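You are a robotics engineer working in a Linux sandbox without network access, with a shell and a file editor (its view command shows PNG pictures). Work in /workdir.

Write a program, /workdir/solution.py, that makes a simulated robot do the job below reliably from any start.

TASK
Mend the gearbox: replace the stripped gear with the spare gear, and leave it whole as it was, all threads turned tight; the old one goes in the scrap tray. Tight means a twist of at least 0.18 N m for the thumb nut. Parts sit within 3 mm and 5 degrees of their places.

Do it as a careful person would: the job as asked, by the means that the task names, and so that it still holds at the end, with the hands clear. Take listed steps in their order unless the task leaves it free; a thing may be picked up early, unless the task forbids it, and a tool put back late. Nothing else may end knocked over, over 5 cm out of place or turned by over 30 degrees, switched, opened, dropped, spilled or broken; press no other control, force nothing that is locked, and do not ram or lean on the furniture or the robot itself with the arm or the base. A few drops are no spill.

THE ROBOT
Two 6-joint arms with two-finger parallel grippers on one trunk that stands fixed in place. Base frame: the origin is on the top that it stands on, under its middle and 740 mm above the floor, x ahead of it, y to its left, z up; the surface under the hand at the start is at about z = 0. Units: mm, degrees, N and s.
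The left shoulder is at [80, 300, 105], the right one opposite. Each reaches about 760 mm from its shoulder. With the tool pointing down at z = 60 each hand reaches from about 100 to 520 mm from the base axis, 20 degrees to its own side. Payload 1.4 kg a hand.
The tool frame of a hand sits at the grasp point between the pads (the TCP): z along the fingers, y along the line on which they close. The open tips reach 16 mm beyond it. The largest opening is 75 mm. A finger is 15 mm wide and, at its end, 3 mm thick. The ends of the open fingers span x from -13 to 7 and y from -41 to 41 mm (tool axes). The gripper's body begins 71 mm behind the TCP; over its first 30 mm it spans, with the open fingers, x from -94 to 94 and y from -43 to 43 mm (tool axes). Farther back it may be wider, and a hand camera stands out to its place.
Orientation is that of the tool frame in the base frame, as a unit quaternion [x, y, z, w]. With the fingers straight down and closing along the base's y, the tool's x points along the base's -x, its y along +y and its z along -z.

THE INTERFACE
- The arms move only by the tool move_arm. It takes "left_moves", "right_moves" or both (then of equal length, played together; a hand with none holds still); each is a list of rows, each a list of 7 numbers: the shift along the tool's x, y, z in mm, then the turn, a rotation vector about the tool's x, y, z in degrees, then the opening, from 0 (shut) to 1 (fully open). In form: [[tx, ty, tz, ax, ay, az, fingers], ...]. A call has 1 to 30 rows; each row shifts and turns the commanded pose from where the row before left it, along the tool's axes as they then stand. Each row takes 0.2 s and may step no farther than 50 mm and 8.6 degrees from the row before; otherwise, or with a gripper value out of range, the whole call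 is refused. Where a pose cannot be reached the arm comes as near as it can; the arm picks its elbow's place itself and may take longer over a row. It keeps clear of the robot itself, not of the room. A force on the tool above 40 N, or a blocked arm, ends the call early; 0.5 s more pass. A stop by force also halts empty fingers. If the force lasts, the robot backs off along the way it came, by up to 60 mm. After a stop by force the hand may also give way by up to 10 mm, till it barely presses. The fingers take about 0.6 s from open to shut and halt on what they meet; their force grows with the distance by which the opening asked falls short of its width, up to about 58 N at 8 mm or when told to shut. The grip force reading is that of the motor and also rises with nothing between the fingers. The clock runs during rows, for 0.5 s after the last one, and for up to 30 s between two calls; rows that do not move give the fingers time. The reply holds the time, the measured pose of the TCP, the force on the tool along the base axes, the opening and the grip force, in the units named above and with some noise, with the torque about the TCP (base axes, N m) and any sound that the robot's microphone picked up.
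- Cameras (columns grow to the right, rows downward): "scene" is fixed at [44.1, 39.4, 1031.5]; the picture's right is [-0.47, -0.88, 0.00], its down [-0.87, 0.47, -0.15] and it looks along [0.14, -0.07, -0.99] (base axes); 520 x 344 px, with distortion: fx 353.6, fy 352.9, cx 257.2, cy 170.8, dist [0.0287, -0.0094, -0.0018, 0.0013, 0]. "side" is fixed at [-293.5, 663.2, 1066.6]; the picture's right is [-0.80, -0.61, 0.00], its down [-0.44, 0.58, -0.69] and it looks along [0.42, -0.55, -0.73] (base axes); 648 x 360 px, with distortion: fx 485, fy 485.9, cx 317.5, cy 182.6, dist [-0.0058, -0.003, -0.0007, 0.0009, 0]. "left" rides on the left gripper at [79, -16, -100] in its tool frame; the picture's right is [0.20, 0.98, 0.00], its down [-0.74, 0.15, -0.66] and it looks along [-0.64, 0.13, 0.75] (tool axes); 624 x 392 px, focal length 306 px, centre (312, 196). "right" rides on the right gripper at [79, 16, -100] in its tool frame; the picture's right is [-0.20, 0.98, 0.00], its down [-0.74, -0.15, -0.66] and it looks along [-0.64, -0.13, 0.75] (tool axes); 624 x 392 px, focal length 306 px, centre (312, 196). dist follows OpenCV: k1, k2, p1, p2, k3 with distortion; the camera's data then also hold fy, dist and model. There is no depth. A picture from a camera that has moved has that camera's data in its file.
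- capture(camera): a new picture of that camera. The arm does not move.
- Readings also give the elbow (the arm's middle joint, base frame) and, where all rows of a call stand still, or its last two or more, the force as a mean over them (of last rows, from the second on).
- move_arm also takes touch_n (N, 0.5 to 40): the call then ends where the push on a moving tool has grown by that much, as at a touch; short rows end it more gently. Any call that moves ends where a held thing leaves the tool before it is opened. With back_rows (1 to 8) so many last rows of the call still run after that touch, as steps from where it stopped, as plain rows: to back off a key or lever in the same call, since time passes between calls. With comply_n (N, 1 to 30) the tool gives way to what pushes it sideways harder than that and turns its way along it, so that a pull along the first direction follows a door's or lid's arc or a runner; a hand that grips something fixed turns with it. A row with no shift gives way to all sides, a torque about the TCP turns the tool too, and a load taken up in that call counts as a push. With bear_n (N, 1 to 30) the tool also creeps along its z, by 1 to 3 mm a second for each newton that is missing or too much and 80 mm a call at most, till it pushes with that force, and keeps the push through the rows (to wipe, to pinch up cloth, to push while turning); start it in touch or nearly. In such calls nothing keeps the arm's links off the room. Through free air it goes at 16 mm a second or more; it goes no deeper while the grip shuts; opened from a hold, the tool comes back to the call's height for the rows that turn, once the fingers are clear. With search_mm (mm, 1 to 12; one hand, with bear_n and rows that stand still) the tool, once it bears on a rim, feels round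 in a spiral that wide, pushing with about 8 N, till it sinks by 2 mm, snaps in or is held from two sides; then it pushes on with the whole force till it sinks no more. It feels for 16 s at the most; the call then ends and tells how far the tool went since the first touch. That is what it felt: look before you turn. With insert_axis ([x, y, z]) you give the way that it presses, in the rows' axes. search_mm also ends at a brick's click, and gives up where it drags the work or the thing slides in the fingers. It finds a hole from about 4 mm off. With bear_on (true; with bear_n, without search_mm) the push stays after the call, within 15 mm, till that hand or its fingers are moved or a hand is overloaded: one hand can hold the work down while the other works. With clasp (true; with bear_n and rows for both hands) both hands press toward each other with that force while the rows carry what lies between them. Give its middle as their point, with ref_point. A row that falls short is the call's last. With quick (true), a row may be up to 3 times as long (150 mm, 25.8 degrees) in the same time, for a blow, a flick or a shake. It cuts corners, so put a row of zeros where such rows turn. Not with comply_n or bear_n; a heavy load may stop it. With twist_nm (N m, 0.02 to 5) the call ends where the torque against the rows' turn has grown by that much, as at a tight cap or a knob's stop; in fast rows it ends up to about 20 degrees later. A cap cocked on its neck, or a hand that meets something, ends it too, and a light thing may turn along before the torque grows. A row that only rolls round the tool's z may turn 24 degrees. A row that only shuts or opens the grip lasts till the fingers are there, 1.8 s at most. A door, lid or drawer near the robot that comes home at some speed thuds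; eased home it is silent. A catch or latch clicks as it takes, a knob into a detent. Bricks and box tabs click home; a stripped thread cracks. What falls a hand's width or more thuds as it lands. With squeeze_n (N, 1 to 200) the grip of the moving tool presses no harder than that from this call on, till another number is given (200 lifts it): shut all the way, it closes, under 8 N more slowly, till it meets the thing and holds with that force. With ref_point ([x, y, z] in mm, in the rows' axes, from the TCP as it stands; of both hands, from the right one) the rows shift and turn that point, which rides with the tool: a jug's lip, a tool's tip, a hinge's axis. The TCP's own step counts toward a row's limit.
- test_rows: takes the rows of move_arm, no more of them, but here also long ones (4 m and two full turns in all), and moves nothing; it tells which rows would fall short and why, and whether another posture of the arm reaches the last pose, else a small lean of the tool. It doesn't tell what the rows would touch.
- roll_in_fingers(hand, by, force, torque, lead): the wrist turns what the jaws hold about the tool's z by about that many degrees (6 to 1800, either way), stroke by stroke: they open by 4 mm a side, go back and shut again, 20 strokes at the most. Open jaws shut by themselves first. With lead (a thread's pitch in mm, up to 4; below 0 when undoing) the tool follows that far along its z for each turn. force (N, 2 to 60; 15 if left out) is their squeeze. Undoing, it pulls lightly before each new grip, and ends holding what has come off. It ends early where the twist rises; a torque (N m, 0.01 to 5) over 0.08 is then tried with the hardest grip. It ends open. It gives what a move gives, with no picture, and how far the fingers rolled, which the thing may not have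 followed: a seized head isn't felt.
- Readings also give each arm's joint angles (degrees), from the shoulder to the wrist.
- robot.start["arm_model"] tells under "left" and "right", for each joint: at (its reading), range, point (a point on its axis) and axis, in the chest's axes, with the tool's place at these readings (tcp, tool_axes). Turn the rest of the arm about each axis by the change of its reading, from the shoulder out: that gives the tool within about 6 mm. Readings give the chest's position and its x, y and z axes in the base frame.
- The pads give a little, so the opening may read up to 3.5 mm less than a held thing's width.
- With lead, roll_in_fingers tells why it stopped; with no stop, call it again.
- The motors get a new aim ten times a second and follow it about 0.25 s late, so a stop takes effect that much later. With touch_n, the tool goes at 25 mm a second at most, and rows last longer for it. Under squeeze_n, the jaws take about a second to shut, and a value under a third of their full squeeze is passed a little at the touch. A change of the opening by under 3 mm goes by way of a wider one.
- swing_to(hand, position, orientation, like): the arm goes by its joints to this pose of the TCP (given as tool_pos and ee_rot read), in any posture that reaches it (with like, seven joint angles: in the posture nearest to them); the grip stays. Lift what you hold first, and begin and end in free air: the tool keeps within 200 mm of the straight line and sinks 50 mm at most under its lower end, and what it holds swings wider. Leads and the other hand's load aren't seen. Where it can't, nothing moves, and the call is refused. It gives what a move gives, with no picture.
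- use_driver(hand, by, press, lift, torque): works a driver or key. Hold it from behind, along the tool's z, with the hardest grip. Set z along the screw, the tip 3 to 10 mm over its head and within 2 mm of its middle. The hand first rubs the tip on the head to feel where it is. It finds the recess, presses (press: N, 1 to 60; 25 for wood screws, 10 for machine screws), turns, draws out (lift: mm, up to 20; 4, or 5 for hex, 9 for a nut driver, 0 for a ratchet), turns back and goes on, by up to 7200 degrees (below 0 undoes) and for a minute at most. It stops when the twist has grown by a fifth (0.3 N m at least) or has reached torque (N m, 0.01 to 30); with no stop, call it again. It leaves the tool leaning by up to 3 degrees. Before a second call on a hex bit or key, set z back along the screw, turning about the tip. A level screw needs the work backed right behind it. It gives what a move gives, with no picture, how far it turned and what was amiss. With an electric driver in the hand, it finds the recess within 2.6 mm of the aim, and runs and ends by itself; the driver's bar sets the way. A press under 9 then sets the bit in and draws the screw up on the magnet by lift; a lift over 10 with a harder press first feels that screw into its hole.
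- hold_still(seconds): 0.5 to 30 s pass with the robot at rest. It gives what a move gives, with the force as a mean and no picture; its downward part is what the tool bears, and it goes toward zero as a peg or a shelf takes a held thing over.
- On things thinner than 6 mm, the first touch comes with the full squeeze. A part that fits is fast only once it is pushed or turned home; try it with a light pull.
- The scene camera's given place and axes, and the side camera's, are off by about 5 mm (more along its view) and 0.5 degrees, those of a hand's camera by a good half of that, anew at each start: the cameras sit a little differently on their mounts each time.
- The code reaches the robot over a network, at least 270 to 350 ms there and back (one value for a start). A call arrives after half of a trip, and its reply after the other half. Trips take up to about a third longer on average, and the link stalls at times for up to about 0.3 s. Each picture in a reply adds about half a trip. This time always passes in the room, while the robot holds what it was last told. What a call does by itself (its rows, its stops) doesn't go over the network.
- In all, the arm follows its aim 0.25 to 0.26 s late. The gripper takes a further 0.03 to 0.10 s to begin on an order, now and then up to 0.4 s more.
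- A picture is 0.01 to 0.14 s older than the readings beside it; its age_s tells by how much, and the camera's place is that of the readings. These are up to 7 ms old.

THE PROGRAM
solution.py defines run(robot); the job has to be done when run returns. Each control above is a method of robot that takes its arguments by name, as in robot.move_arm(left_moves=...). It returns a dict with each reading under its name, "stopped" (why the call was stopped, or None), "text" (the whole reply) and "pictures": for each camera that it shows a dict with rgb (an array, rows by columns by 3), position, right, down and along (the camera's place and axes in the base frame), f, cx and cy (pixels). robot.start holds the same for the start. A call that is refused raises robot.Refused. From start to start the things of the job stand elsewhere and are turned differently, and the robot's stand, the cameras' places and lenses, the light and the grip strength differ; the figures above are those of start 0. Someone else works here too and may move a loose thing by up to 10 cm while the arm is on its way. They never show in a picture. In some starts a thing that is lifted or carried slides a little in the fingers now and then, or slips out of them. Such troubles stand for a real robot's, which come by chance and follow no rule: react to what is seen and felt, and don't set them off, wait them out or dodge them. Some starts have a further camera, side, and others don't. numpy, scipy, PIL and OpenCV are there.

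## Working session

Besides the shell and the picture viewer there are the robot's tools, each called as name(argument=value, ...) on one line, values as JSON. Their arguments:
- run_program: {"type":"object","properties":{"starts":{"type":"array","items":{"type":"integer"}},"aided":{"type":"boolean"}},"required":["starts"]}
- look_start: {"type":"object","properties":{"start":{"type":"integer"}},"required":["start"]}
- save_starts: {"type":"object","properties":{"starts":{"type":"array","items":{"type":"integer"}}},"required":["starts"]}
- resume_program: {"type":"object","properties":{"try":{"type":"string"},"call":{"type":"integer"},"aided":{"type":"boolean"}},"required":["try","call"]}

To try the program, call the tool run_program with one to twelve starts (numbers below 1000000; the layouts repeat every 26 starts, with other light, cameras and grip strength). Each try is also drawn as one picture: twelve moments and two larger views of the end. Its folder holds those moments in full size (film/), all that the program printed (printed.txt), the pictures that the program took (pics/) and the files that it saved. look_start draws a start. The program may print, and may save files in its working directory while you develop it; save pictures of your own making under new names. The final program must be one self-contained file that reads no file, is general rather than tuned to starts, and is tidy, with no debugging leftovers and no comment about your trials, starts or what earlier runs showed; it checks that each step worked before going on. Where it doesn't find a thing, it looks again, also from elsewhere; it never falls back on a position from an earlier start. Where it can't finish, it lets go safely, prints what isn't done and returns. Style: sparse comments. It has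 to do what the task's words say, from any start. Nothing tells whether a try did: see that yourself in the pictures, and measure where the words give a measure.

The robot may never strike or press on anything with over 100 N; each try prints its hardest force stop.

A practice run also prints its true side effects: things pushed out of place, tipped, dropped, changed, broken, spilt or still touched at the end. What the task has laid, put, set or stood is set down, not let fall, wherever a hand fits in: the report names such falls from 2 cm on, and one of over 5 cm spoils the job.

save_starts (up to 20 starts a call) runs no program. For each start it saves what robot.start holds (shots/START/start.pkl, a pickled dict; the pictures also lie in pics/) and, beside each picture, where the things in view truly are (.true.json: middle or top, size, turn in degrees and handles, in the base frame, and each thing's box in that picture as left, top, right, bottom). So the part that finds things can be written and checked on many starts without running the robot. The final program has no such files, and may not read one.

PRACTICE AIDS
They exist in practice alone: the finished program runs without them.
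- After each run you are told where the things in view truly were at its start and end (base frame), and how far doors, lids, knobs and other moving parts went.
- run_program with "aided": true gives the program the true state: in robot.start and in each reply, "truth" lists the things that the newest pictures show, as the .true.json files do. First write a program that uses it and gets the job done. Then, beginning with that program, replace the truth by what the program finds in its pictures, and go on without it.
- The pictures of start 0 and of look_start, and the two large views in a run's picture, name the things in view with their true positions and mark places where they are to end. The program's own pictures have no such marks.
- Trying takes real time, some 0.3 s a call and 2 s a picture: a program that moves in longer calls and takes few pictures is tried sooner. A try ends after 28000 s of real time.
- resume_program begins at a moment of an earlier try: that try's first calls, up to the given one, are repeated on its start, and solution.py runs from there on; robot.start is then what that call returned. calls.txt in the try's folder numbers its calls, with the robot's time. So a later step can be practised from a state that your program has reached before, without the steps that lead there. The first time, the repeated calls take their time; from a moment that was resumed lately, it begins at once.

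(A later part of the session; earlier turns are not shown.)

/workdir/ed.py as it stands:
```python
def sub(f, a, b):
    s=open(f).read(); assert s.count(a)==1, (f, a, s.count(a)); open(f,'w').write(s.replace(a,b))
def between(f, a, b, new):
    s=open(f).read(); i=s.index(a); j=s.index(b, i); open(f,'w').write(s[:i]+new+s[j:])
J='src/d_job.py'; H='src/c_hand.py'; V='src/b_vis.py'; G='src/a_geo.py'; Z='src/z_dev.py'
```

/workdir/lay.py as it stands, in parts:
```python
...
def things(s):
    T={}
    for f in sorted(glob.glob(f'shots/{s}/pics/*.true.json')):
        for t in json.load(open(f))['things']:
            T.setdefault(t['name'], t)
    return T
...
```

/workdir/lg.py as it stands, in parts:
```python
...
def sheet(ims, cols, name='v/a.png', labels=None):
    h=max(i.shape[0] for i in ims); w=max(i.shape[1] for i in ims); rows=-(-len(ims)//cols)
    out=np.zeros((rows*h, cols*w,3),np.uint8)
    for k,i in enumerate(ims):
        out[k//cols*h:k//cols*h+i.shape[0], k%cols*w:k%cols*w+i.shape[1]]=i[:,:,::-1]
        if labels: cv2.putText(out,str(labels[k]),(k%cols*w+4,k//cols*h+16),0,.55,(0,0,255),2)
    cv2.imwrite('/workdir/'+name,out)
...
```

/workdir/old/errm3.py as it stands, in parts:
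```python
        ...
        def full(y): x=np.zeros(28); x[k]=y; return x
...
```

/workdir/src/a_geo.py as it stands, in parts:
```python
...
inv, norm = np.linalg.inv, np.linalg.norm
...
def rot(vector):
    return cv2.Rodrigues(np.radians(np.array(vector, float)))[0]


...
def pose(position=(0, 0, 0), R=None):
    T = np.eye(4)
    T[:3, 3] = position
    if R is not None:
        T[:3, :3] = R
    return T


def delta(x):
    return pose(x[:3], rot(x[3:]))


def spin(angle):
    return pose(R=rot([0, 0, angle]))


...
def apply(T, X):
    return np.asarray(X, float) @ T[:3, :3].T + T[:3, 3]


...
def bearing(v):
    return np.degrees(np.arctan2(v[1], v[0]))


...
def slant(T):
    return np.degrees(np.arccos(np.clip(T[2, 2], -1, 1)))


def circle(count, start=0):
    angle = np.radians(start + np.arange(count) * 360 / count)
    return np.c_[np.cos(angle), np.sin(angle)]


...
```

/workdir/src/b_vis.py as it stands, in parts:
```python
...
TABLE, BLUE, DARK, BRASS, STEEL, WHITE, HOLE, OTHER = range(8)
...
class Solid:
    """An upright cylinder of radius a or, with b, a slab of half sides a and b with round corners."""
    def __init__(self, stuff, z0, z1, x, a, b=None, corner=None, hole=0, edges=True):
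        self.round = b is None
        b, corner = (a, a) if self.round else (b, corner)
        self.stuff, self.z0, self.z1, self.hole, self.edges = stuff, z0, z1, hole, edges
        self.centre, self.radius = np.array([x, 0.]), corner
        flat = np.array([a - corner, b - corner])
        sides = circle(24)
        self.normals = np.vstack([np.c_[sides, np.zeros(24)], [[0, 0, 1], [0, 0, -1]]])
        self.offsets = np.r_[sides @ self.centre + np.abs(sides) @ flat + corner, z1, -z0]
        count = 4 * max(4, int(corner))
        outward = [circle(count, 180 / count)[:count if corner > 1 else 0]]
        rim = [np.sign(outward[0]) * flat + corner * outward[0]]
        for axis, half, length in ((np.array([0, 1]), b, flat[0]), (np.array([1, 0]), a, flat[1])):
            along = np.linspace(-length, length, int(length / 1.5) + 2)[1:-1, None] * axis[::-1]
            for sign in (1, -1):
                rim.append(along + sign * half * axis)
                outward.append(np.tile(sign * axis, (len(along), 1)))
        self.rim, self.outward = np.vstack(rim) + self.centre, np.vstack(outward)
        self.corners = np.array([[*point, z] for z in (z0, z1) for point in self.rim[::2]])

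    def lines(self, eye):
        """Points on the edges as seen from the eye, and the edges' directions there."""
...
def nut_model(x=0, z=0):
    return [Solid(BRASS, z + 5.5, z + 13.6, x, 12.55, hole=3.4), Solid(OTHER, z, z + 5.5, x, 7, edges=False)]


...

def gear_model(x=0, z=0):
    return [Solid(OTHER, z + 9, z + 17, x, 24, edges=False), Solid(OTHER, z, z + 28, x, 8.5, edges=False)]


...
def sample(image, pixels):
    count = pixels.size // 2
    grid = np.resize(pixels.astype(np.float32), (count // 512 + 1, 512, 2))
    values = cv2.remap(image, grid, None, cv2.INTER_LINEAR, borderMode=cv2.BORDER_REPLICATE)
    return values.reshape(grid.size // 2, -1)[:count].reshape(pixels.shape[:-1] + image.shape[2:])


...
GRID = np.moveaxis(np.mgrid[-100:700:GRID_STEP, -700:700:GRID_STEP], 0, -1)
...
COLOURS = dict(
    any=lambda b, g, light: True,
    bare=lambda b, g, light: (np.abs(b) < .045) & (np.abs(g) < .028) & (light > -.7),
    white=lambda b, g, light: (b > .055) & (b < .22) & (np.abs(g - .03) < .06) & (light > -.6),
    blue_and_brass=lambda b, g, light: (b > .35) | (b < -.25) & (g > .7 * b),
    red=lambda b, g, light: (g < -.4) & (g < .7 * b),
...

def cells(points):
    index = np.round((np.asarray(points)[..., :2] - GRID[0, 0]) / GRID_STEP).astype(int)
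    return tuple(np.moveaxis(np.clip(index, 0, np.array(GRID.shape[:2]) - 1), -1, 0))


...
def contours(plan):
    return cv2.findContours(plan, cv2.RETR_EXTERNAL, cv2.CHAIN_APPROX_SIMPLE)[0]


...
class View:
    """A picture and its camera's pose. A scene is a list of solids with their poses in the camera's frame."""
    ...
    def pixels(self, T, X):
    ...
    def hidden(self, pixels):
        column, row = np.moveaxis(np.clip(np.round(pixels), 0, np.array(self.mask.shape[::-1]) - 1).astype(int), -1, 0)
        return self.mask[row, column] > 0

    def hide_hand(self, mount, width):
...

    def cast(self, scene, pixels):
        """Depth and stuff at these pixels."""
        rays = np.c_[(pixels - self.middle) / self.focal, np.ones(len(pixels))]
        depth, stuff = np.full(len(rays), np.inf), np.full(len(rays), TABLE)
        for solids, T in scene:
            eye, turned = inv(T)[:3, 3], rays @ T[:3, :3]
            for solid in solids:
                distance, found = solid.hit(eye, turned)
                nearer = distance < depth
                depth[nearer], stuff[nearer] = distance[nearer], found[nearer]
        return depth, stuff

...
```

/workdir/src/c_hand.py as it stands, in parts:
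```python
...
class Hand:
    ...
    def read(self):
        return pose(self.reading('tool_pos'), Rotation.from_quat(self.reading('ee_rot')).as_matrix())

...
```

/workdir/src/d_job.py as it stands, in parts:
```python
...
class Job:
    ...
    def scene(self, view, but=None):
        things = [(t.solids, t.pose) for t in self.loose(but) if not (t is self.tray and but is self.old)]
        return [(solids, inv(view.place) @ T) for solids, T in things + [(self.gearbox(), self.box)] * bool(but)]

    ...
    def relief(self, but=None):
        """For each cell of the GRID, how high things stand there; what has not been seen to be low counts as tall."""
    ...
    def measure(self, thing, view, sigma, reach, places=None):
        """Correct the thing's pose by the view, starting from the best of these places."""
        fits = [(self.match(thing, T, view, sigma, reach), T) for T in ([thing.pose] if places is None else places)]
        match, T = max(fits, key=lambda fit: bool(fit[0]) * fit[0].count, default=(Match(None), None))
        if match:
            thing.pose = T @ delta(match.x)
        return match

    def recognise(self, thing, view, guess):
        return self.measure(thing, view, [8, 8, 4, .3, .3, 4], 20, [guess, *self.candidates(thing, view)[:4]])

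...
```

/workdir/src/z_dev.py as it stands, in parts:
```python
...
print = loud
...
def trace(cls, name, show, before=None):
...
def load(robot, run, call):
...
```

View /workdir/v/a.png

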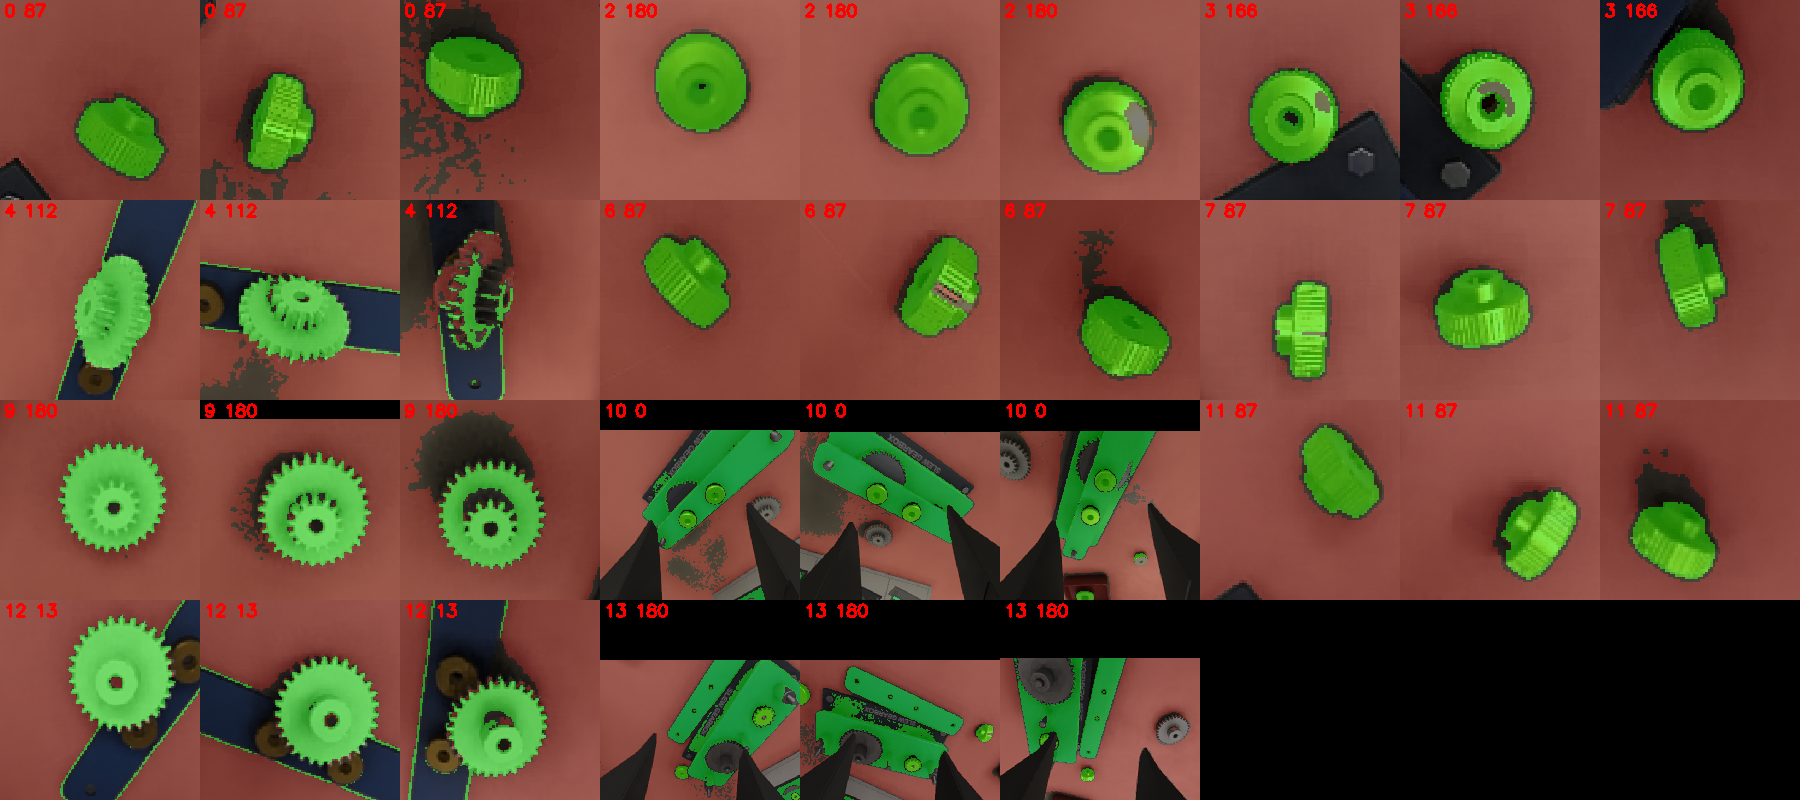

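```bash
cd /workdir; cp -r src old/src_ctx3; cat > e7.py <<'EOF'
from ed import *
sub(V, '''def gear_model(x=0, z=0):
    return [Solid(OTHER, z + 9, z + 17, x, 24, edges=False), Solid(OTHER, z, z + 28, x, 8.5, edges=False)]
''', '''def gear_model(x=0, z=0):
    return [Solid(OTHER, z + z0, z + z1, x, radius, edges=False) for z0, z1, radius in ((9, 17, 23.5), (0, 9, 11.5), (17, 28, 8.5))]
''')
sub(V, '''def cells(points):''', '''ALIKE = dict(white=[OTHER, DARK], blue_and_brass=[BLUE, BRASS, OTHER], brass=[BRASS, OTHER], brown=[BRASS, OTHER])


def cells(points):''')
sub(V, '''    def cast(self, scene, pixels):''', '''    def cover(self, solids, T, canvas, corner=(0, 0)):
        """Paint the solids' silhouette on a canvas that begins at this pixel."""
        for solid in solids:
            if apply(T, solid.corners)[:, 2].min() > 5:
                p = np.clip(self.pixels(T, solid.corners) - corner, -2000, 2000)
                cv2.fillConvexPoly(canvas, cv2.convexHull(np.int32(16 * p)), 1, shift=4)
        return canvas

    def evidence(self, colour, scene):
        """For each pixel, from 1 to -1: how much it speaks for something of this colour that is not in the scene."""
        own = cv2.medianBlur(np.uint8(COLOURS[colour](*np.moveaxis(self.tint - self.table, -1, 0))), 3) > 0
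        known, alike = np.zeros_like(self.mask), np.zeros_like(self.mask)
        for solids, T in scene:
            self.cover(solids, T, known)
            self.cover([solid for solid in solids if solid.stuff in ALIKE[colour]], T, alike)
        alike = cv2.dilate(alike, np.ones((5, 5), np.uint8))
        return np.float32(np.where(own, 1 - .95 * alike, .7 * known - 1) * (1 - self.mask))

    def weigh(self, evidence, solids, T):
        """The evidence within the solids' silhouette, and that silhouette's size, both in square mm."""
        p = self.pixels(T, np.vstack([solid.corners for solid in solids]))
        (x0, y0), (x1, y1) = np.clip([p.min(0), p.max(0) + 2], 0, np.array(self.mask.shape[::-1]) - [[1], [0]]).astype(int)
        window, scale = evidence[y0:max(y1, y0 + 1), x0:max(x1, x0 + 1)], (T[2, 3] / self.focal[0]) ** 2
        inside = self.cover(solids, T, np.zeros(window.shape, np.uint8), (x0, y0)) > 0
        return window[inside].sum() * scale, np.abs(window[inside]).sum() * scale

    def cast(self, scene, pixels):''')
EOF
python3 e7.py; cat > t23.py <<'EOF'
import sys, re, lg, pickle, numpy as np, cv2, glob, time
src=''.join(open(f).read() for f in sorted(glob.glob('src/[a-y]_*.py')))
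exec(src)
np.set_printoptions(precision=1, suppress=True, linewidth=200)
cases=pickle.load(open('old/cases27.pkl','rb'))
class R: start=pickle.load(open('shots/0/start.pkl','rb'))
def climb(score, T, middle, step, axes):
    best = score(T)
    for _ in range(4):
        before = best
        for x in step * np.vstack([axes, -axes]):
            E = T @ pose(middle) @ delta(x) @ pose(-middle)
            value = score(E)
            if value > best: best, T = value, E
        if best == before: break
    return best, T
def make_out(job, part, views, point):
    evidence=[v.evidence(part.patch[0], job.scene(v, part)) for v in views]
    middle=(part.points.min(0)+part.points.max(0))/2
    X=np.mgrid[-40:41:4,-40:41:4,6:105:6].reshape(3,-1).T+[*point[:2],0]
    votes=sum(sample(cv2.blur(e,(int(part.patch[3]),)*2), v.pixels(inv(v.place),X)) for v,e in zip(views,evidence))
    centre=X[votes.argmax()]
    cams=[inv(v.place) for v in views]
    def score(T): return sum(v.weigh(e,part.solids,c@T)[0]/(c@T)[2,3]**2*(c@[*centre,1])[2]**2 for v,e,c in zip(views,evidence,cams))
    tilts=(0,119,180,-119) if part is job.plate else (0,45,90,135,180)
    poses=[pose(centre)@spin(y)@pose(R=rot([t,0,0]))@pose(-middle) for t in tilts for y in range(0,360,30) if t%180 or not y or part is job.plate]
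    axes=np.diag([1,1,1,4,4,0])[:5] if part is not job.plate else np.diag([3,1,1,4,1,1])
    for step,keep in ((4,16),(2,8),(1,4),(.5,4)):
        fits=sorted((climb(score,T,middle,step,axes) for T in poses),key=lambda f:-f[0])[:keep]; poses=[f[1] for f in fits]
    return fits,evidence,middle
ims=[];lab=[]
for k,c in enumerate(cases):
    if k in (1,5,8) or len(sys.argv)>1 and str(k) not in sys.argv[1:]: continue
    job=Job(R); e=c['hand'][0]; job.box=e['box']
    for p,(T,f) in zip(job.things,e['parts']): p.pose,p.fitted=T,f
    part=next(p for p in job.things if p.name==c['truth']['name'] and p.pose is None)
    views=[]
    for e in c['hand']:
        v=View(lg.pic(e), e['tool']@e['mount'], e['table']); v.hide_hand(e['mount'],e['width']); views.append(v)
    t=time.time(); fits,ev,middle=make_out(job,part,views,np.array(c['truth']['centre']))
    T=fits[0][1]; w=np.array([v.weigh(e,part.solids,inv(v.place)@T) for v,e in zip(views,ev)])
    print(k,c['truth']['centre'],c['truth']['tilt'],c['truth']['yaw'],'->',apply(T,middle),round(bearing(T[:2,0])),[(round(s),round(slant(T))) for s,T in fits],'low %.1f'%apply(T,part.points)[:,2].min(),w[:,0]/w[:,1]*100,f'{time.time()-t:.1f}s')
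    for v,e in zip(views,ev):
        p=v.pixels(inv(v.place), apply(T,[middle]))[0]; s=max(c['truth']['size'])*1.0+15
        im=np.uint8(v.rgb); m=v.cover(part.solids,inv(v.place)@T,np.zeros_like(v.mask))
        M=np.array([[200/2/s,0,100-p[0]*100/s],[0,100/s,100-p[1]*100/s]])
        im=cv2.warpAffine(im,M,(200,200)); cv2.drawContours(im,contours(cv2.warpAffine(m,M,(200,200))),-1,(0,255,0),1)
        ims.append(im); lab.append(f"{k} {c['truth']['tilt']}")
lg.sheet(ims,9,labels=lab)
EOF
python3 t23.py
```

```text
0 [250.0, -5.0, 12.0] 87 -156.0 -> [260.1  -4.7  13.3] 25 [(1120, 85), (1119, 86), (1118, 85), (1118, 87)] low 0.8 [88.  71.7 96. ] 0.6s
2 [201.0, -101.0, 7.0] 180 86.0 -> [205.  -97.2  10.4] -1 [(1450, 20), (1442, 55), (1440, 21), (1437, 22)] low 1.7 [89.2 88.  67.2] 0.5s
3 [365.0, 256.0, 10.0] 166 -159.0 -> [364.9 252.1  12.5] -22 [(1438, 162), (1438, 158), (1431, 162), (1429, 165)] low 2.1 [79.6 73.1 97.1] 0.5s
4 [338.0, -184.0, 27.0] 112 -98.0 -> [ 345.6 -185.5   29.2] 84 [(2282, 98), (2280, 99), (2279, 98), (2276, 99)] low 5.5 [90.5 94.1  0.9] 0.9s
6 [417.0, 176.0, 12.0] 87 -38.0 -> [414.2 187.   19.7] -45 [(866, 90), (864, 90), (859, 88), (859, 90)] low 7.1 [66.6 56.  88. ] 0.6s
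7 [446.0, 267.0, 12.0] 87 -77.0 -> [447.2 260.6  12.6] 104 [(944, 92), (940, 85), (939, 83), (937, 90)] low -0.2 [74.3 84.6 77.4] 0.6s
9 [383.0, -67.0, 14.0] 180 27.0 -> [386.5 -59.9  18.7] 145 [(3503, 24), (3503, 23), (3501, 156), (3500, 23)] low 1.2 [68.9 78.8 51.6] 0.8s
10 [280.0, -87.0, 87.0] 0 -90.0 -> [296.4 -90.7  48.2] 86 [(798, 149), (765, 164), (659, 55), (557, 148)] low 23.4 [ 76.   73.3 -14.6] 1.8s
11 [343.0, 231.0, 12.0] 87 144.0 -> [352.1 239.7  12.4] 138 [(1087, 89), (1086, 91), (1083, 89), (1081, 89)] low -0.2 [85.1 79.5 89.7] 0.6s
12 [198.0, 221.0, 16.0] 13 -93.0 -> [208.1 230.6  18.2] 158 [(4155, 13), (4151, 165), (4149, 16), (4149, 16)] low 2.1 [75.2 87.6 74.6] 0.8s
13 [253.0, 148.0, 7.0] 180 -141.0 -> [262.8 156.2  18.3] -142 [(11806, 2), (11754, 6), (11750, 3), (11736, 175)] low 10.1 [94.8 95.8 98.1] 1.8s
```

View /workdir/v/a.png

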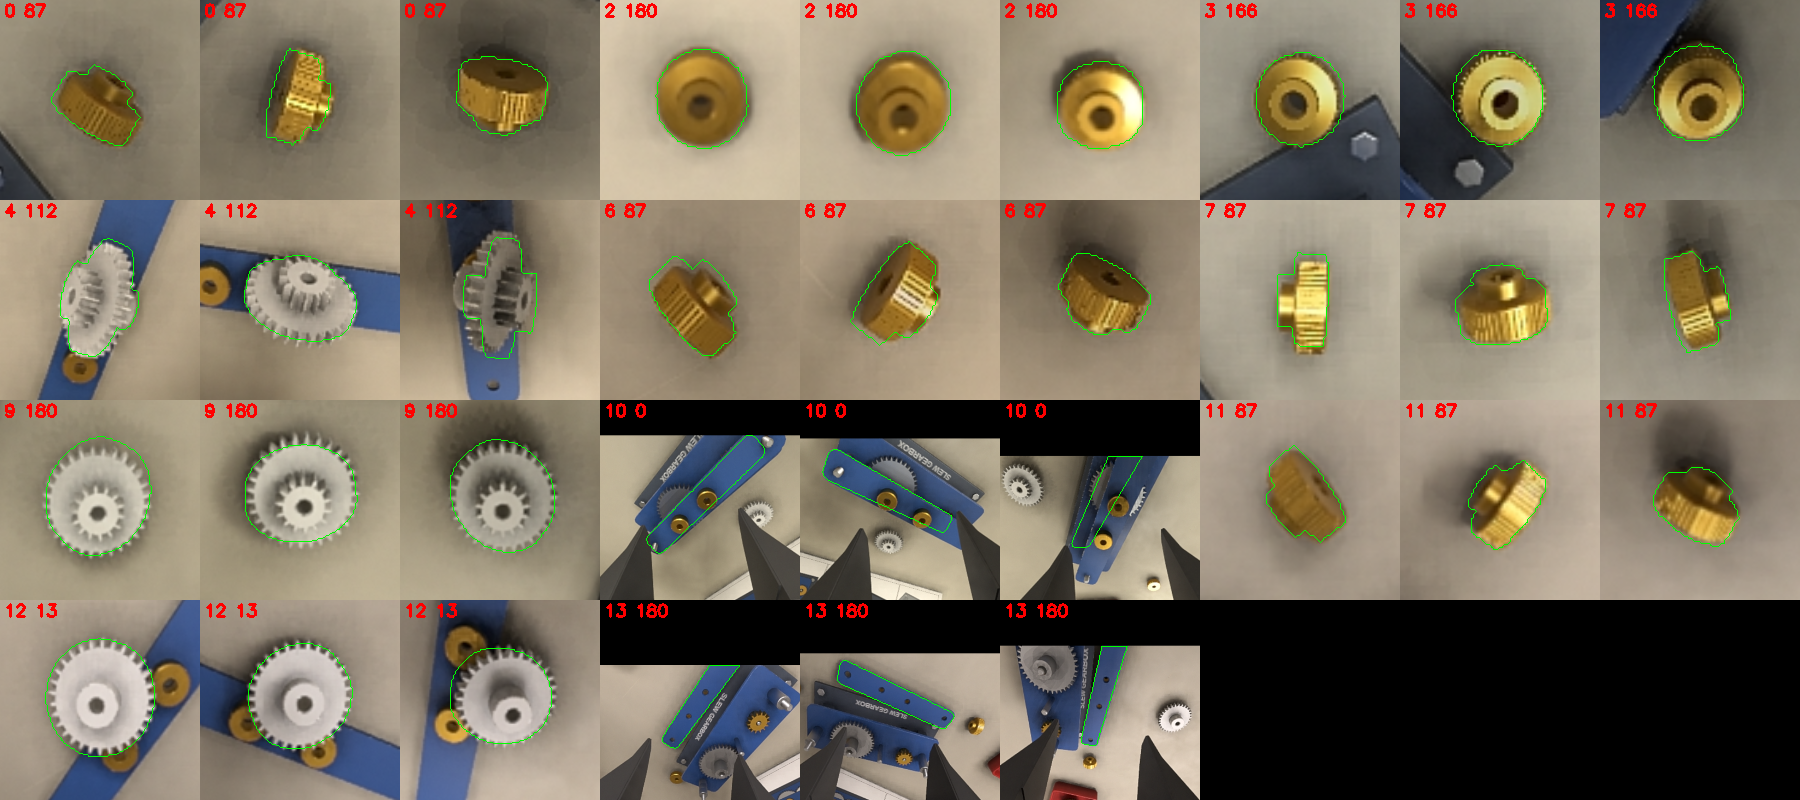

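```bash
cd /workdir; cat > e8.py <<'EOF'
from ed import *
sub(V, '''Solid(OTHER, z, z + 5.5, x, 7, edges=False)]''', '''Solid(OTHER, z, z + 5.5, x, 7, hole=3.4, edges=False)]''')
sub(V, '''    return [Solid(OTHER, z + z0, z + z1, x, radius, edges=False) for z0, z1, radius in ((9, 17, 23.5), (0, 9, 11.5), (17, 28, 8.5))]
''', '''    steps = ((9, 17, 23, 0), (0, 9, 11, 3.2), (17, 28, 8.5, 3.2))
    return [Solid(OTHER, z + z0, z + z1, x, radius, hole=hole, edges=False) for z0, z1, radius, hole in steps]
''')
sub(V, '''ALIKE = dict(white=[OTHER, DARK], blue_and_brass=[BLUE, BRASS, OTHER], brass=[BRASS, OTHER], brown=[BRASS, OTHER])
''', '''ALIKE = dict(white=[OTHER, DARK], blue=[BLUE, DARK], brass=[BRASS, OTHER], brown=[BRASS, OTHER])
''')
sub(V, '''    blue_and_brass=lambda''', '''    blue=lambda b, g, light: b > .35,
    blue_and_brass=lambda''')
sub(V, '''        self.corners = np.array([[*point, z] for z in (z0, z1) for point in self.rim[::2]])
''', '''        self.corners = np.array([[*point, z] for z in (z0, z1) for point in self.rim[::2]])
        self.mouths = [np.c_[self.centre + hole * circle(10), np.full(10, z)] for z in (z0, z1)]
''')
between(V, '    def cover(self', '    def cast(self', '''    def paint(self, canvas, T, points, value=1, corner=(0, 0)):
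        """Fill the points' hull on a canvas that begins at this pixel."""
        if apply(T, points)[:, 2].min() > 5:
            p = np.clip(self.pixels(T, points) - corner, -2000, 2000)
            cv2.fillConvexPoly(canvas, cv2.convexHull(np.int32(16 * p)), value, shift=4)

    def evidence(self, colour, scene):
        """For each pixel, from 1 to -1: how much it speaks for something of this colour that is not in the scene."""
        own = cv2.medianBlur(np.uint8(COLOURS[colour](*np.moveaxis(self.tint - self.table, -1, 0))), 3) > 0
        known, alike = np.zeros_like(self.mask), np.zeros_like(self.mask)
        for solids, T in scene:
            for solid in solids:
                self.paint(known, T, solid.corners)
                if solid.stuff in ALIKE[colour]:
                    self.paint(alike, T, solid.corners)
        alike = cv2.dilate(alike, np.ones((5, 5), np.uint8))
        return np.float32(np.where(own, 1 - .95 * alike, .6 * known - 1) * (1 - self.mask))

    def darkness(self):
        light = self.cues[..., 1]
        return np.clip((cv2.GaussianBlur(light, (0, 0), 8) - light - .1) / .15, -1, 1) * (1 - self.mask)

    def weigh(self, layers, solids, T):
        """The evidence for the solids at T, in square mm. There is a layer of it for each solid, and one for holes."""
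        p, eye = self.pixels(T, np.vstack([solid.corners for solid in solids])), inv(T)[2, 3]
        (x0, y0), (x1, y1) = np.clip([p.min(0), p.max(0) + 2], 0, np.array(self.mask.shape[::-1]) - [[1], [0]]).astype(int)
        labels = np.zeros((max(y1 - y0, 1), max(x1 - x0, 1)), np.uint8)
        for label, solid in sorted(enumerate(solids, 1), key=lambda pair: -abs(pair[1].z0 + pair[1].z1 - 2 * eye)):
            self.paint(labels, T, solid.corners, label, (x0, y0))
            if solid.hole and not solid.z0 < eye < solid.z1:
                self.paint(labels, T, solid.mouths[int(eye > solid.z0)], len(layers), (x0, y0))
        return sum(layer[y0:, x0:][:len(labels), :labels.shape[1]][labels == label].sum() for label, layer in enumerate(layers, 1))

''')
EOF
python3 e8.py; cat > t23.py <<'EOF'
import sys, re, lg, pickle, numpy as np, cv2, glob, time
src=''.join(open(f).read() for f in sorted(glob.glob('src/[a-y]_*.py')))
exec(src)
np.set_printoptions(precision=1, suppress=True, linewidth=200)
cases=pickle.load(open('old/cases27.pkl','rb'))
class R: start=pickle.load(open('shots/0/start.pkl','rb'))
def climb(score, T, middle, steps):
    best = score(T)
    for _ in range(4):
        before = best
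        for x in np.vstack([steps, -steps]):
            E = T @ pose(middle) @ delta(x) @ pose(-middle)
            value = score(E)
            if value > best: best, T = value, E
        if best == before: break
    return best, T
def make_out(job, part, views, point):
    colours=[{BLUE:'blue',BRASS:'brass'}.get(s.stuff,part.patch[0]) for s in part.solids]
    layers=[[v.evidence(c, job.scene(v, part)) for c in colours]+[2*v.darkness()] for v in views]
    middle=(part.points.min(0)+part.points.max(0))/2
    X=np.mgrid[-40:41:4,-40:41:4,6:105:6].reshape(3,-1).T+[*point[:2],0]
    votes=sum(sample(cv2.blur(np.max(e[:-1],0),(int(part.patch[3]),)*2), v.pixels(inv(v.place),X)) for v,e in zip(views,layers))
    centre=X[votes.argmax()]
    cams=[inv(v.place) for v in views]
    def each(T): return np.array([v.weigh(e,part.solids,c@T)*(apply(c@T,middle)[2]/v.focal[0])**2 for v,e,c in zip(views,layers,cams)])
    def score(T): return each(T).mean()
    tilts=(0,119,180,-119) if part is job.plate else (0,45,90,135,180)
    poses=[pose(centre)@spin(y)@pose(R=rot([t,0,0]))@pose(-middle) for t in tilts for y in range(0,360,30) if t%180 or not y or part is job.plate]
    axes=np.diag([1,1,1,4,4,0])[:5] if part is not job.plate else np.diag([3,1,1,4,1,1])
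    for step,keep in ((4,16),(2,8),(1,4),(.5,4)):
        fits=sorted((climb(score,T,middle,step*axes) for T in poses),key=lambda f:-f[0])[:keep]; poses=[f[1] for f in fits]
    return fits,each,middle
ims=[];lab=[]
for k,c in enumerate(cases):
    if k in (1,5,8) or len(sys.argv)>1 and str(k) not in sys.argv[1:]: continue
    job=Job(R); e=c['hand'][0]; job.box=e['box']
    for p,(T,f) in zip(job.things,e['parts']): p.pose,p.fitted=T,f
    part=next(p for p in job.things if p.name==c['truth']['name'] and p.pose is None)
    views=[]
    for e in c['hand']:
        v=View(lg.pic(e), e['tool']@e['mount'], e['table']); v.hide_hand(e['mount'],e['width']); views.append(v)
    t=time.time(); fits,each,middle=make_out(job,part,views,np.array(c['truth']['centre']))
    T=fits[0][1]
    print(k,c['truth']['centre'],c['truth']['tilt'],c['truth']['yaw'],'->',apply(T,middle),round(bearing(T[:2,0])),[(round(s),round(slant(T))) for s,T in fits],'low %.1f'%apply(T,part.points)[:,2].min(),each(T),f'{time.time()-t:.1f}s')
    for v in views:
        if 'gear' in part.name:
            z=28*(inv(T)@v.place)[2,3].__gt__(14)
            for r in (9.5,10.3,11): print('   ',z,r,100*np.abs(np.fft.rfft(sample(v.cues[...,1], v.pixels(inv(v.place)@T,np.c_[r*circle(96),np.full(96,z)]))))[10:18]/48)
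        p=v.pixels(inv(v.place), apply(T,[middle]))[0]; s=max(c['truth']['size'])*1.0+15
        M=np.array([[200/2/s,0,100-p[0]*100/s],[0,100/s,100-p[1]*100/s]]); im=cv2.warpAffine(np.uint8(v.rgb),M,(200,200))
        for s_ in part.solids:
            m=np.zeros_like(v.mask); v.paint(m,inv(v.place)@T,s_.corners); cv2.drawContours(im,contours(cv2.warpAffine(m,M,(200,200))),-1,(0,255,0),1)
        ims.append(im); lab.append(f"{k} {c['truth']['tilt']}")
lg.sheet(ims,9,labels=lab)
EOF
python3 t23.py
```

```text
0 [250.0, -5.0, 12.0] 87 -156.0 -> [260.5  -4.8  12.7] 28 [(382, 85), (379, 88), (379, 89), (379, 86)] low 0.2 [380.6 287.9 476. ] 1.0s
2 [201.0, -101.0, 7.0] 180 86.0 -> [204.9 -97.   11.5] 119 [(502, 16), (500, 174), (499, 18), (496, 20)] low 3.1 [530.6 554.7 419.6] 0.9s
3 [365.0, 256.0, 10.0] 166 -159.0 -> [365.8 250.6   9.6] -129 [(525, 27), (519, 166), (518, 163), (518, 164)] low 0.4 [504.1 510.2 559.9] 0.8s
4 [338.0, -184.0, 27.0] 112 -98.0 -> [ 346.4 -185.7   27. ] 81 [(712, 101), (710, 104), (709, 103), (708, 101)] low 3.9 [1003.4 1198.7  -65.6] 1.3s
    0 9.5 [0.6 0.1 0.9 0.6 0.6 0.8 0.5 0.2]
    0 10.3 [0.6 0.7 0.9 0.5 1.1 1.1 0.  0.6]
    0 11 [0.8 1.1 1.3 0.2 1.1 1.2 0.8 1.1]
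    0 9.5 [ 6.4 11.   6.9  4.5  3.   1.5  0.7  0.5]
    0 10.3 [4.3 8.3 6.5 5.6 4.2 1.7 0.7 0.5]
    0 11 [2.1 3.4 3.9 5.1 4.8 2.5 0.7 0.6]
    0 9.5 [0.8 0.4 0.5 0.3 0.4 0.1 0.2 0.1]
    0 10.3 [0.6 0.5 0.8 0.5 0.5 0.1 0.4 0.1]
    0 11 [0.3 0.5 0.9 0.8 0.8 0.4 0.5 0.1]
6 [417.0, 176.0, 12.0] 87 -38.0 -> [414.3 186.8  19.5] -42 [(312, 90), (310, 91), (309, 91), (309, 90)] low 7.0 [300.  233.3 403.3] 1.0s
7 [446.0, 267.0, 12.0] 87 -77.0 -> [447.5 261.   12. ] 102 [(329, 90), (329, 91), (328, 90), (327, 88)] low -0.5 [251.7 438.8 297.4] 1.0s
9 [383.0, -67.0, 14.0] 180 27.0 -> [385.6 -60.5  14.4] 0 [(1193, 176), (1193, 175), (1189, 174), (1185, 174)] low -0.2 [1226.6 1331.4 1022.3] 1.3s
    0 9.5 [1.1 3.9 1.5 5.2 1.3 3.7 1.1 1.3]
    0 10.3 [1.3 1.5 1.8 4.6 1.6 4.4 1.  1.9]
    0 11 [1.6 0.7 2.6 2.6 2.3 4.3 1.3 2.2]
    0 9.5 [ 1.4  2.5  5.1  6.2 15.3  5.9  0.3  0.2]
    0 10.3 [ 0.6  3.   4.5  7.3 18.2  9.9  1.4  1. ]
    0 11 [ 2.   3.7  2.6  6.6 14.6 10.2  3.   1.6]
    0 9.5 [ 2.6  2.2  4.1 12.1 17.3  1.5  1.5  0.3]
    0 10.3 [ 4.3  3.2  4.4 16.3 22.4  3.   1.3  0.2]
    0 11 [ 3.   3.5  1.5 14.8 18.7  4.4  2.   0.4]
10 [280.0, -87.0, 87.0] 0 -90.0 -> [283.  -81.5  88.5] -89 [(401, 4), (343, 18), (94, 85), (86, 141)] low 80.4 [372.3 405.7 425.3] 2.8s
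11 [343.0, 231.0, 12.0] 87 144.0 -> [352.4 239.3  11.7] 142 [(370, 92), (370, 89), (368, 89), (364, 88)] low -1.0 [360.7 353.2 397.4] 1.0s
12 [198.0, 221.0, 16.0] 13 -93.0 -> [208.7 230.6  14.2] 84 [(1450, 169), (1449, 168), (1448, 166), (1443, 11)] low -1.2 [1599.7 1669.6 1081.9] 1.2s
    0 9.5 [0.5 0.7 0.7 0.4 0.1 0.7 0.2 0.3]
    0 10.3 [0.4 0.6 0.1 0.2 0.2 0.5 0.2 0.3]
    0 11 [0.7 0.6 0.5 0.1 0.2 0.3 0.3 0.2]
    0 9.5 [0.5 0.9 0.4 0.6 0.3 0.7 0.4 0.5]
    0 10.3 [0.8 0.5 0.3 0.3 0.3 0.6 0.2 0.3]
    0 11 [0.4 0.3 0.1 0.3 0.3 0.6 0.1 0.1]
    0 9.5 [1.3 0.6 1.  1.  0.5 0.2 0.3 0.2]
    0 10.3 [1.9 0.7 0.6 0.9 0.4 0.1 0.2 0.2]
    0 11 [1.3 0.8 0.2 0.3 0.1 0.3 0.2 0.3]
13 [253.0, 148.0, 7.0] 180 -141.0 -> [263.5 155.8   6.6] 39 [(3685, 171), (3679, 175), (3673, 173), (3664, 168)] low -1.6 [2979.1 4278.9 3796.5] 2.3s
```

View /workdir/v/a.png

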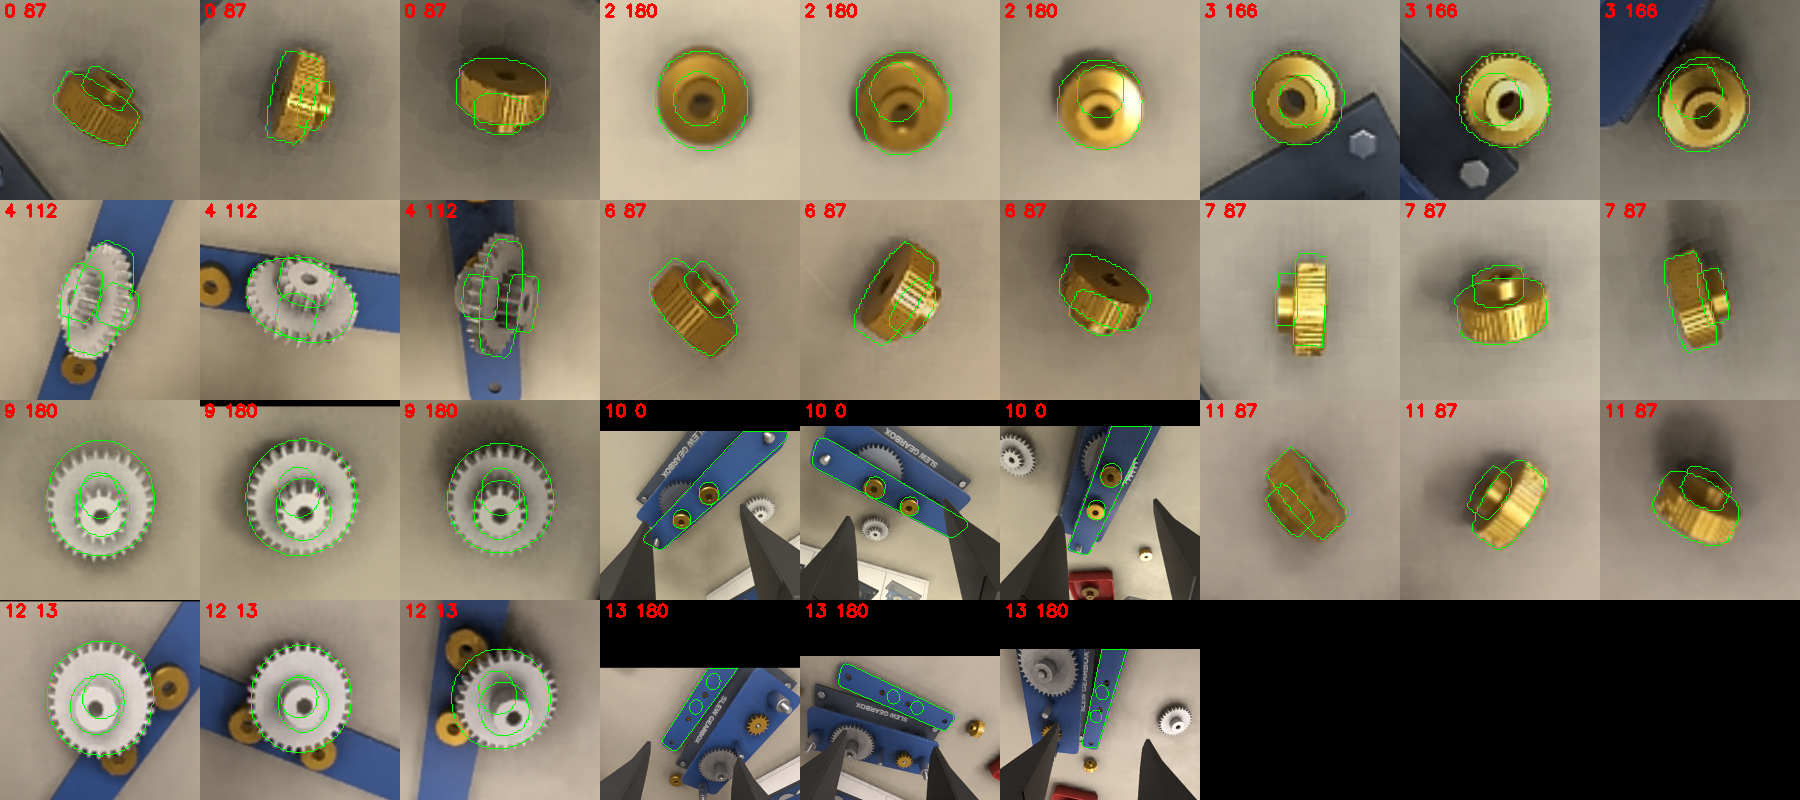

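```bash
cd /workdir; cat > t24.py <<'EOF'
import sys, re, lg, pickle, numpy as np, cv2, glob, time
src=''.join(open(f).read() for f in sorted(glob.glob('src/[a-y]_*.py')))
exec(src)
np.set_printoptions(precision=1, suppress=True, linewidth=200)
class R: start=pickle.load(open('shots/0/start.pkl','rb'))
def polar(v,T,z,radii):
    X=np.array([[[*(r*c),z] for c in circle(84)] for r in radii]); p=v.pixels(inv(v.place)@T,X)
    return sample(v.cues[...,1],p), v.hidden(p)
def cue(job,part,v):
    if part in job.nuts:
        P,h=polar(v,part.pose,13.6,np.arange(5.5,9.6,1)); return 100*np.median(np.ptp(P,axis=0)), 100*np.abs(np.diff(P,axis=0)).mean()
    P,h=polar(v,part.pose,28,[10,11]); F=np.abs(np.fft.rfft(P.mean(0)))/42
    return 100*norm(F[13:16]), 100*norm(F[12:17])
def setup(e):
    job=Job(R); job.box=e['box']
    for p,(T,f) in zip(job.things,e['parts']): p.pose,p.fitted=T,f
    v=View(lg.pic(e), e['tool']@e['mount'], e['table']); v.hide_hand(e['mount'],e['width']); return job,v
out={}
for run in sorted(glob.glob('runs/02[56]_*')):
    L=lg.log(run.split('/')[1])
    for e in L:
        if e['name']=='capture' and e['kw']['camera'] in('left','right') and 'tool' in e and e['where'][-2] in ('find','take_up') and e['held'] is None and e['box'] is not None:
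            job,v=setup(e)
            ps=[p for p in job.things[:5] if p.pose is not None and not p.fitted and p is not job.plate and norm(p.pose[:2,3]-e['tool'][:2,3])<40]
            for p in ps:
                m=job.measure(p,v,[8,8,4,.3,.3,4],20)
                if m: out.setdefault((p.name,e['where'][-2]),[]).append((*cue(job,p,v),m.count,m.share,run[5:],e['call']))
for k,rows in out.items():
    A=np.array([r[:4] for r in rows]); print(k,len(A),'pct',np.percentile(A,[0,50,90,100],axis=0).T.round(2).tolist()); print('   ',[(round(r[0]),round(r[1],1),*r[4:]) for r in sorted(rows)[-5:]])
for k,c in enumerate(pickle.load(open('old/cases27.pkl','rb'))):
    if k in (1,5,8,10,13): continue
    for e in c['hand']:
        job,v=setup(e); p=next(p for p in job.things if p.name==c['truth']['name'] and p.pose is None)
        m=job.recognise(p,v,pose([*c['truth']['centre'][:2],0]))
        print(k,c['truth']['tilt'],bool(m),m.count,round(m.share,2),np.array(cue(job,p,v)) if m else '')
EOF
python3 t24.py
```

```text
Traceback (most recent call last):
  File "/workdir/t24.py", line 20, in <module>
    L=lg.log(run.split('/')[1])
  File "/workdir/lg.py", line 3, in log
    L = pickle.load(open(f'/workdir/runs/{run}/log.pkl','rb'))
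                    ~~~~^^^^^^^^^^^^^^^^^^^^^^^^^^^^^^^^^^^^^
FileNotFoundError: [Errno 2] No such file or directory: '/workdir/runs/025_start400/log.pkl'
```

```bash
cd /workdir; ls runs/*/log.pkl | wc -l; du -sh runs; df -h /workdir | tail -1; sed -i "s#glob.glob('runs/02\[56\]_\*')#glob.glob('runs/02[367]_*')#" t24.py; python3 t24.py
```

```text
116
2.6G	runs
/dev/vda        252G  4.2G   77G   6% /
('spare gear', 'find') 31 pct [[0.24, 0.74, 1.19, 1.68], [0.48, 0.96, 1.66, 1.94], [39.0, 42.0, 42.0, 42.0], [0.93, 1.0, 1.0, 1.0]]
    [(1, np.float32(1.2), '023_start67', 217), (1, np.float32(1.3), '027_start9', 378), (1, np.float32(1.6), '026_start403', 18), (1, np.float32(1.7), '026_start403', 206), (2, np.float32(1.9), '027_start3', 18)]
('spare gear', 'take_up') 60 pct [[0.25, 0.78, 1.76, 3.06], [0.36, 1.04, 2.69, 4.16], [18.0, 34.5, 42.0, 42.0], [0.64, 0.96, 1.0, 1.0]]
    [(2, np.float32(2.3), '023_start67', 230), (2, np.float32(3.3), '026_start402', 227), (2, np.float32(2.6), '027_start9', 385), (2, np.float32(2.8), '026_start405', 222), (3, np.float32(4.2), '023_start62', 245)]
('thumb nut', 'find') 58 pct [[1.03, 2.19, 3.55, 4.47], [0.51, 0.78, 1.11, 2.49], [15.0, 64.0, 67.0, 71.0], [0.79, 0.93, 0.99, 1.0]]
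    [(4, np.float32(1.0), '026_start404', 310), (4, np.float32(1.1), '027_start10', 168), (4, np.float32(1.3), '027_start3', 169), (4, np.float32(1.2), '023_start67', 489), (4, np.float32(1.4), '023_start67', 396)]
('thumb nut', 'take_up') 161 pct [[1.73, 4.37, 8.2, 10.99], [0.72, 1.65, 2.53, 3.4], [48.0, 62.0, 68.0, 75.0], [0.72, 0.9, 0.95, 0.99]]
    [(10, np.float32(2.6), '027_start2', 307), (10, np.float32(3.4), '023_start67', 405), (11, np.float32(3.3), '027_start4', 303), (11, np.float32(2.8), '027_start2', 174), (11, np.float32(2.6), '027_start2', 311)]Traceback (most recent call last):
  File "/workdir/t24.py", line 34, in <module>
    m=job.recognise(p,v,pose([*c['truth']['centre'][:2],0]))
  File "<string>", line 952, in recognise
  File "<string>", line 868, in candidates
AttributeError: 'NoneType' object has no attribute 'base'
```

```bash
cd /workdir; sed -i "s#job=Job(R); job.box=e\['box'\]#job=Job(R); job.box=e['box']; job.hand=job.hands[e['kw']['camera']=='right']#; s#glob.glob('runs/02\[367\]_\*')#glob.glob('runs/02[367]_*' if len(sys.argv)>1 else 'x')#" t24.py; python3 t24.py
```

```text
0 87 False 24 0.36 
0 87 False 22 0.32 
0 87 False 35 0.49 
2 180 True 57 0.86 [11.2  5.1]
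2 180 True 57 0.81 [24.8  7.1]
2 180 True 49 0.7 [36.1 11. ]
3 166 True 51 0.76 [36.   9.6]
3 166 True 45 0.7 [32.7 11.1]
3 166 True 41 0.71 [44.4 14.1]
4 112 False 6 0.14 
4 112 False 11 0.26 
4 112 False 8 0.19 
6 87 False 24 0.34 
6 87 False 23 0.35 
6 87 False 24 0.34 
7 87 False 16 0.23 
7 87 False 16 0.24 
7 87 False 27 0.39 
9 180 True 35 0.83 [12.7 13.1]
9 180 True 39 0.93 [18.3 19.4]
9 180 True 42 1.0 [24.  24.5]
11 87 False 24 0.34 
11 87 False 17 0.24 
11 87 False 26 0.37 
12 13 False 3 0.07 
12 13 False 8 0.19 
12 13 False 9 0.21 
```

```bash
cd /workdir; cat > t25.py <<'EOF'
import sys, pickle, zlib, numpy as np, cv2, glob, time, lg
src=''.join(open(f).read() for f in sorted(glob.glob('src/[a-y]_*.py')))+open('src/z_dev.py').read()
exec(src)
ims=[]
for run in sys.argv[1:]:
    tr=open(f'runs/{run}/trace.txt').read().split('\n')
    c=[int(l.split()[0][1:]) for l in tr if '== remove' in l][0]
    job=load(None,run,c); im=job.relief()
    im=np.dstack([255-np.where(im>0,np.clip(im*1.+40,0,255),0).astype(np.uint8)]*3).copy()
    e=[e for e in lg.log(run)[:c] if e['name']=='capture' and e['kw']['camera']=='scene'][0]; v=View(lg.pic(e))
    top=np.uint8(sample(v.rgb, v.pixels(inv(v.place), np.dstack([GRID,np.zeros(GRID.shape[:2])]))))
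    for I in (im,top):
        for h in job.hands:
            for r in (130,480): cv2.circle(I,tuple(int(x) for x in cells(h.base)[::-1]),r//2,(255,0,0) if h is job.hand else (0,0,255),1)
    ims+= [top[::-1,::-1], im[::-1,::-1]]
lg.sheet(ims,2)
EOF
python3 t25.py 023_start77 027_start6 027_start9
```

```text
(no output)
```

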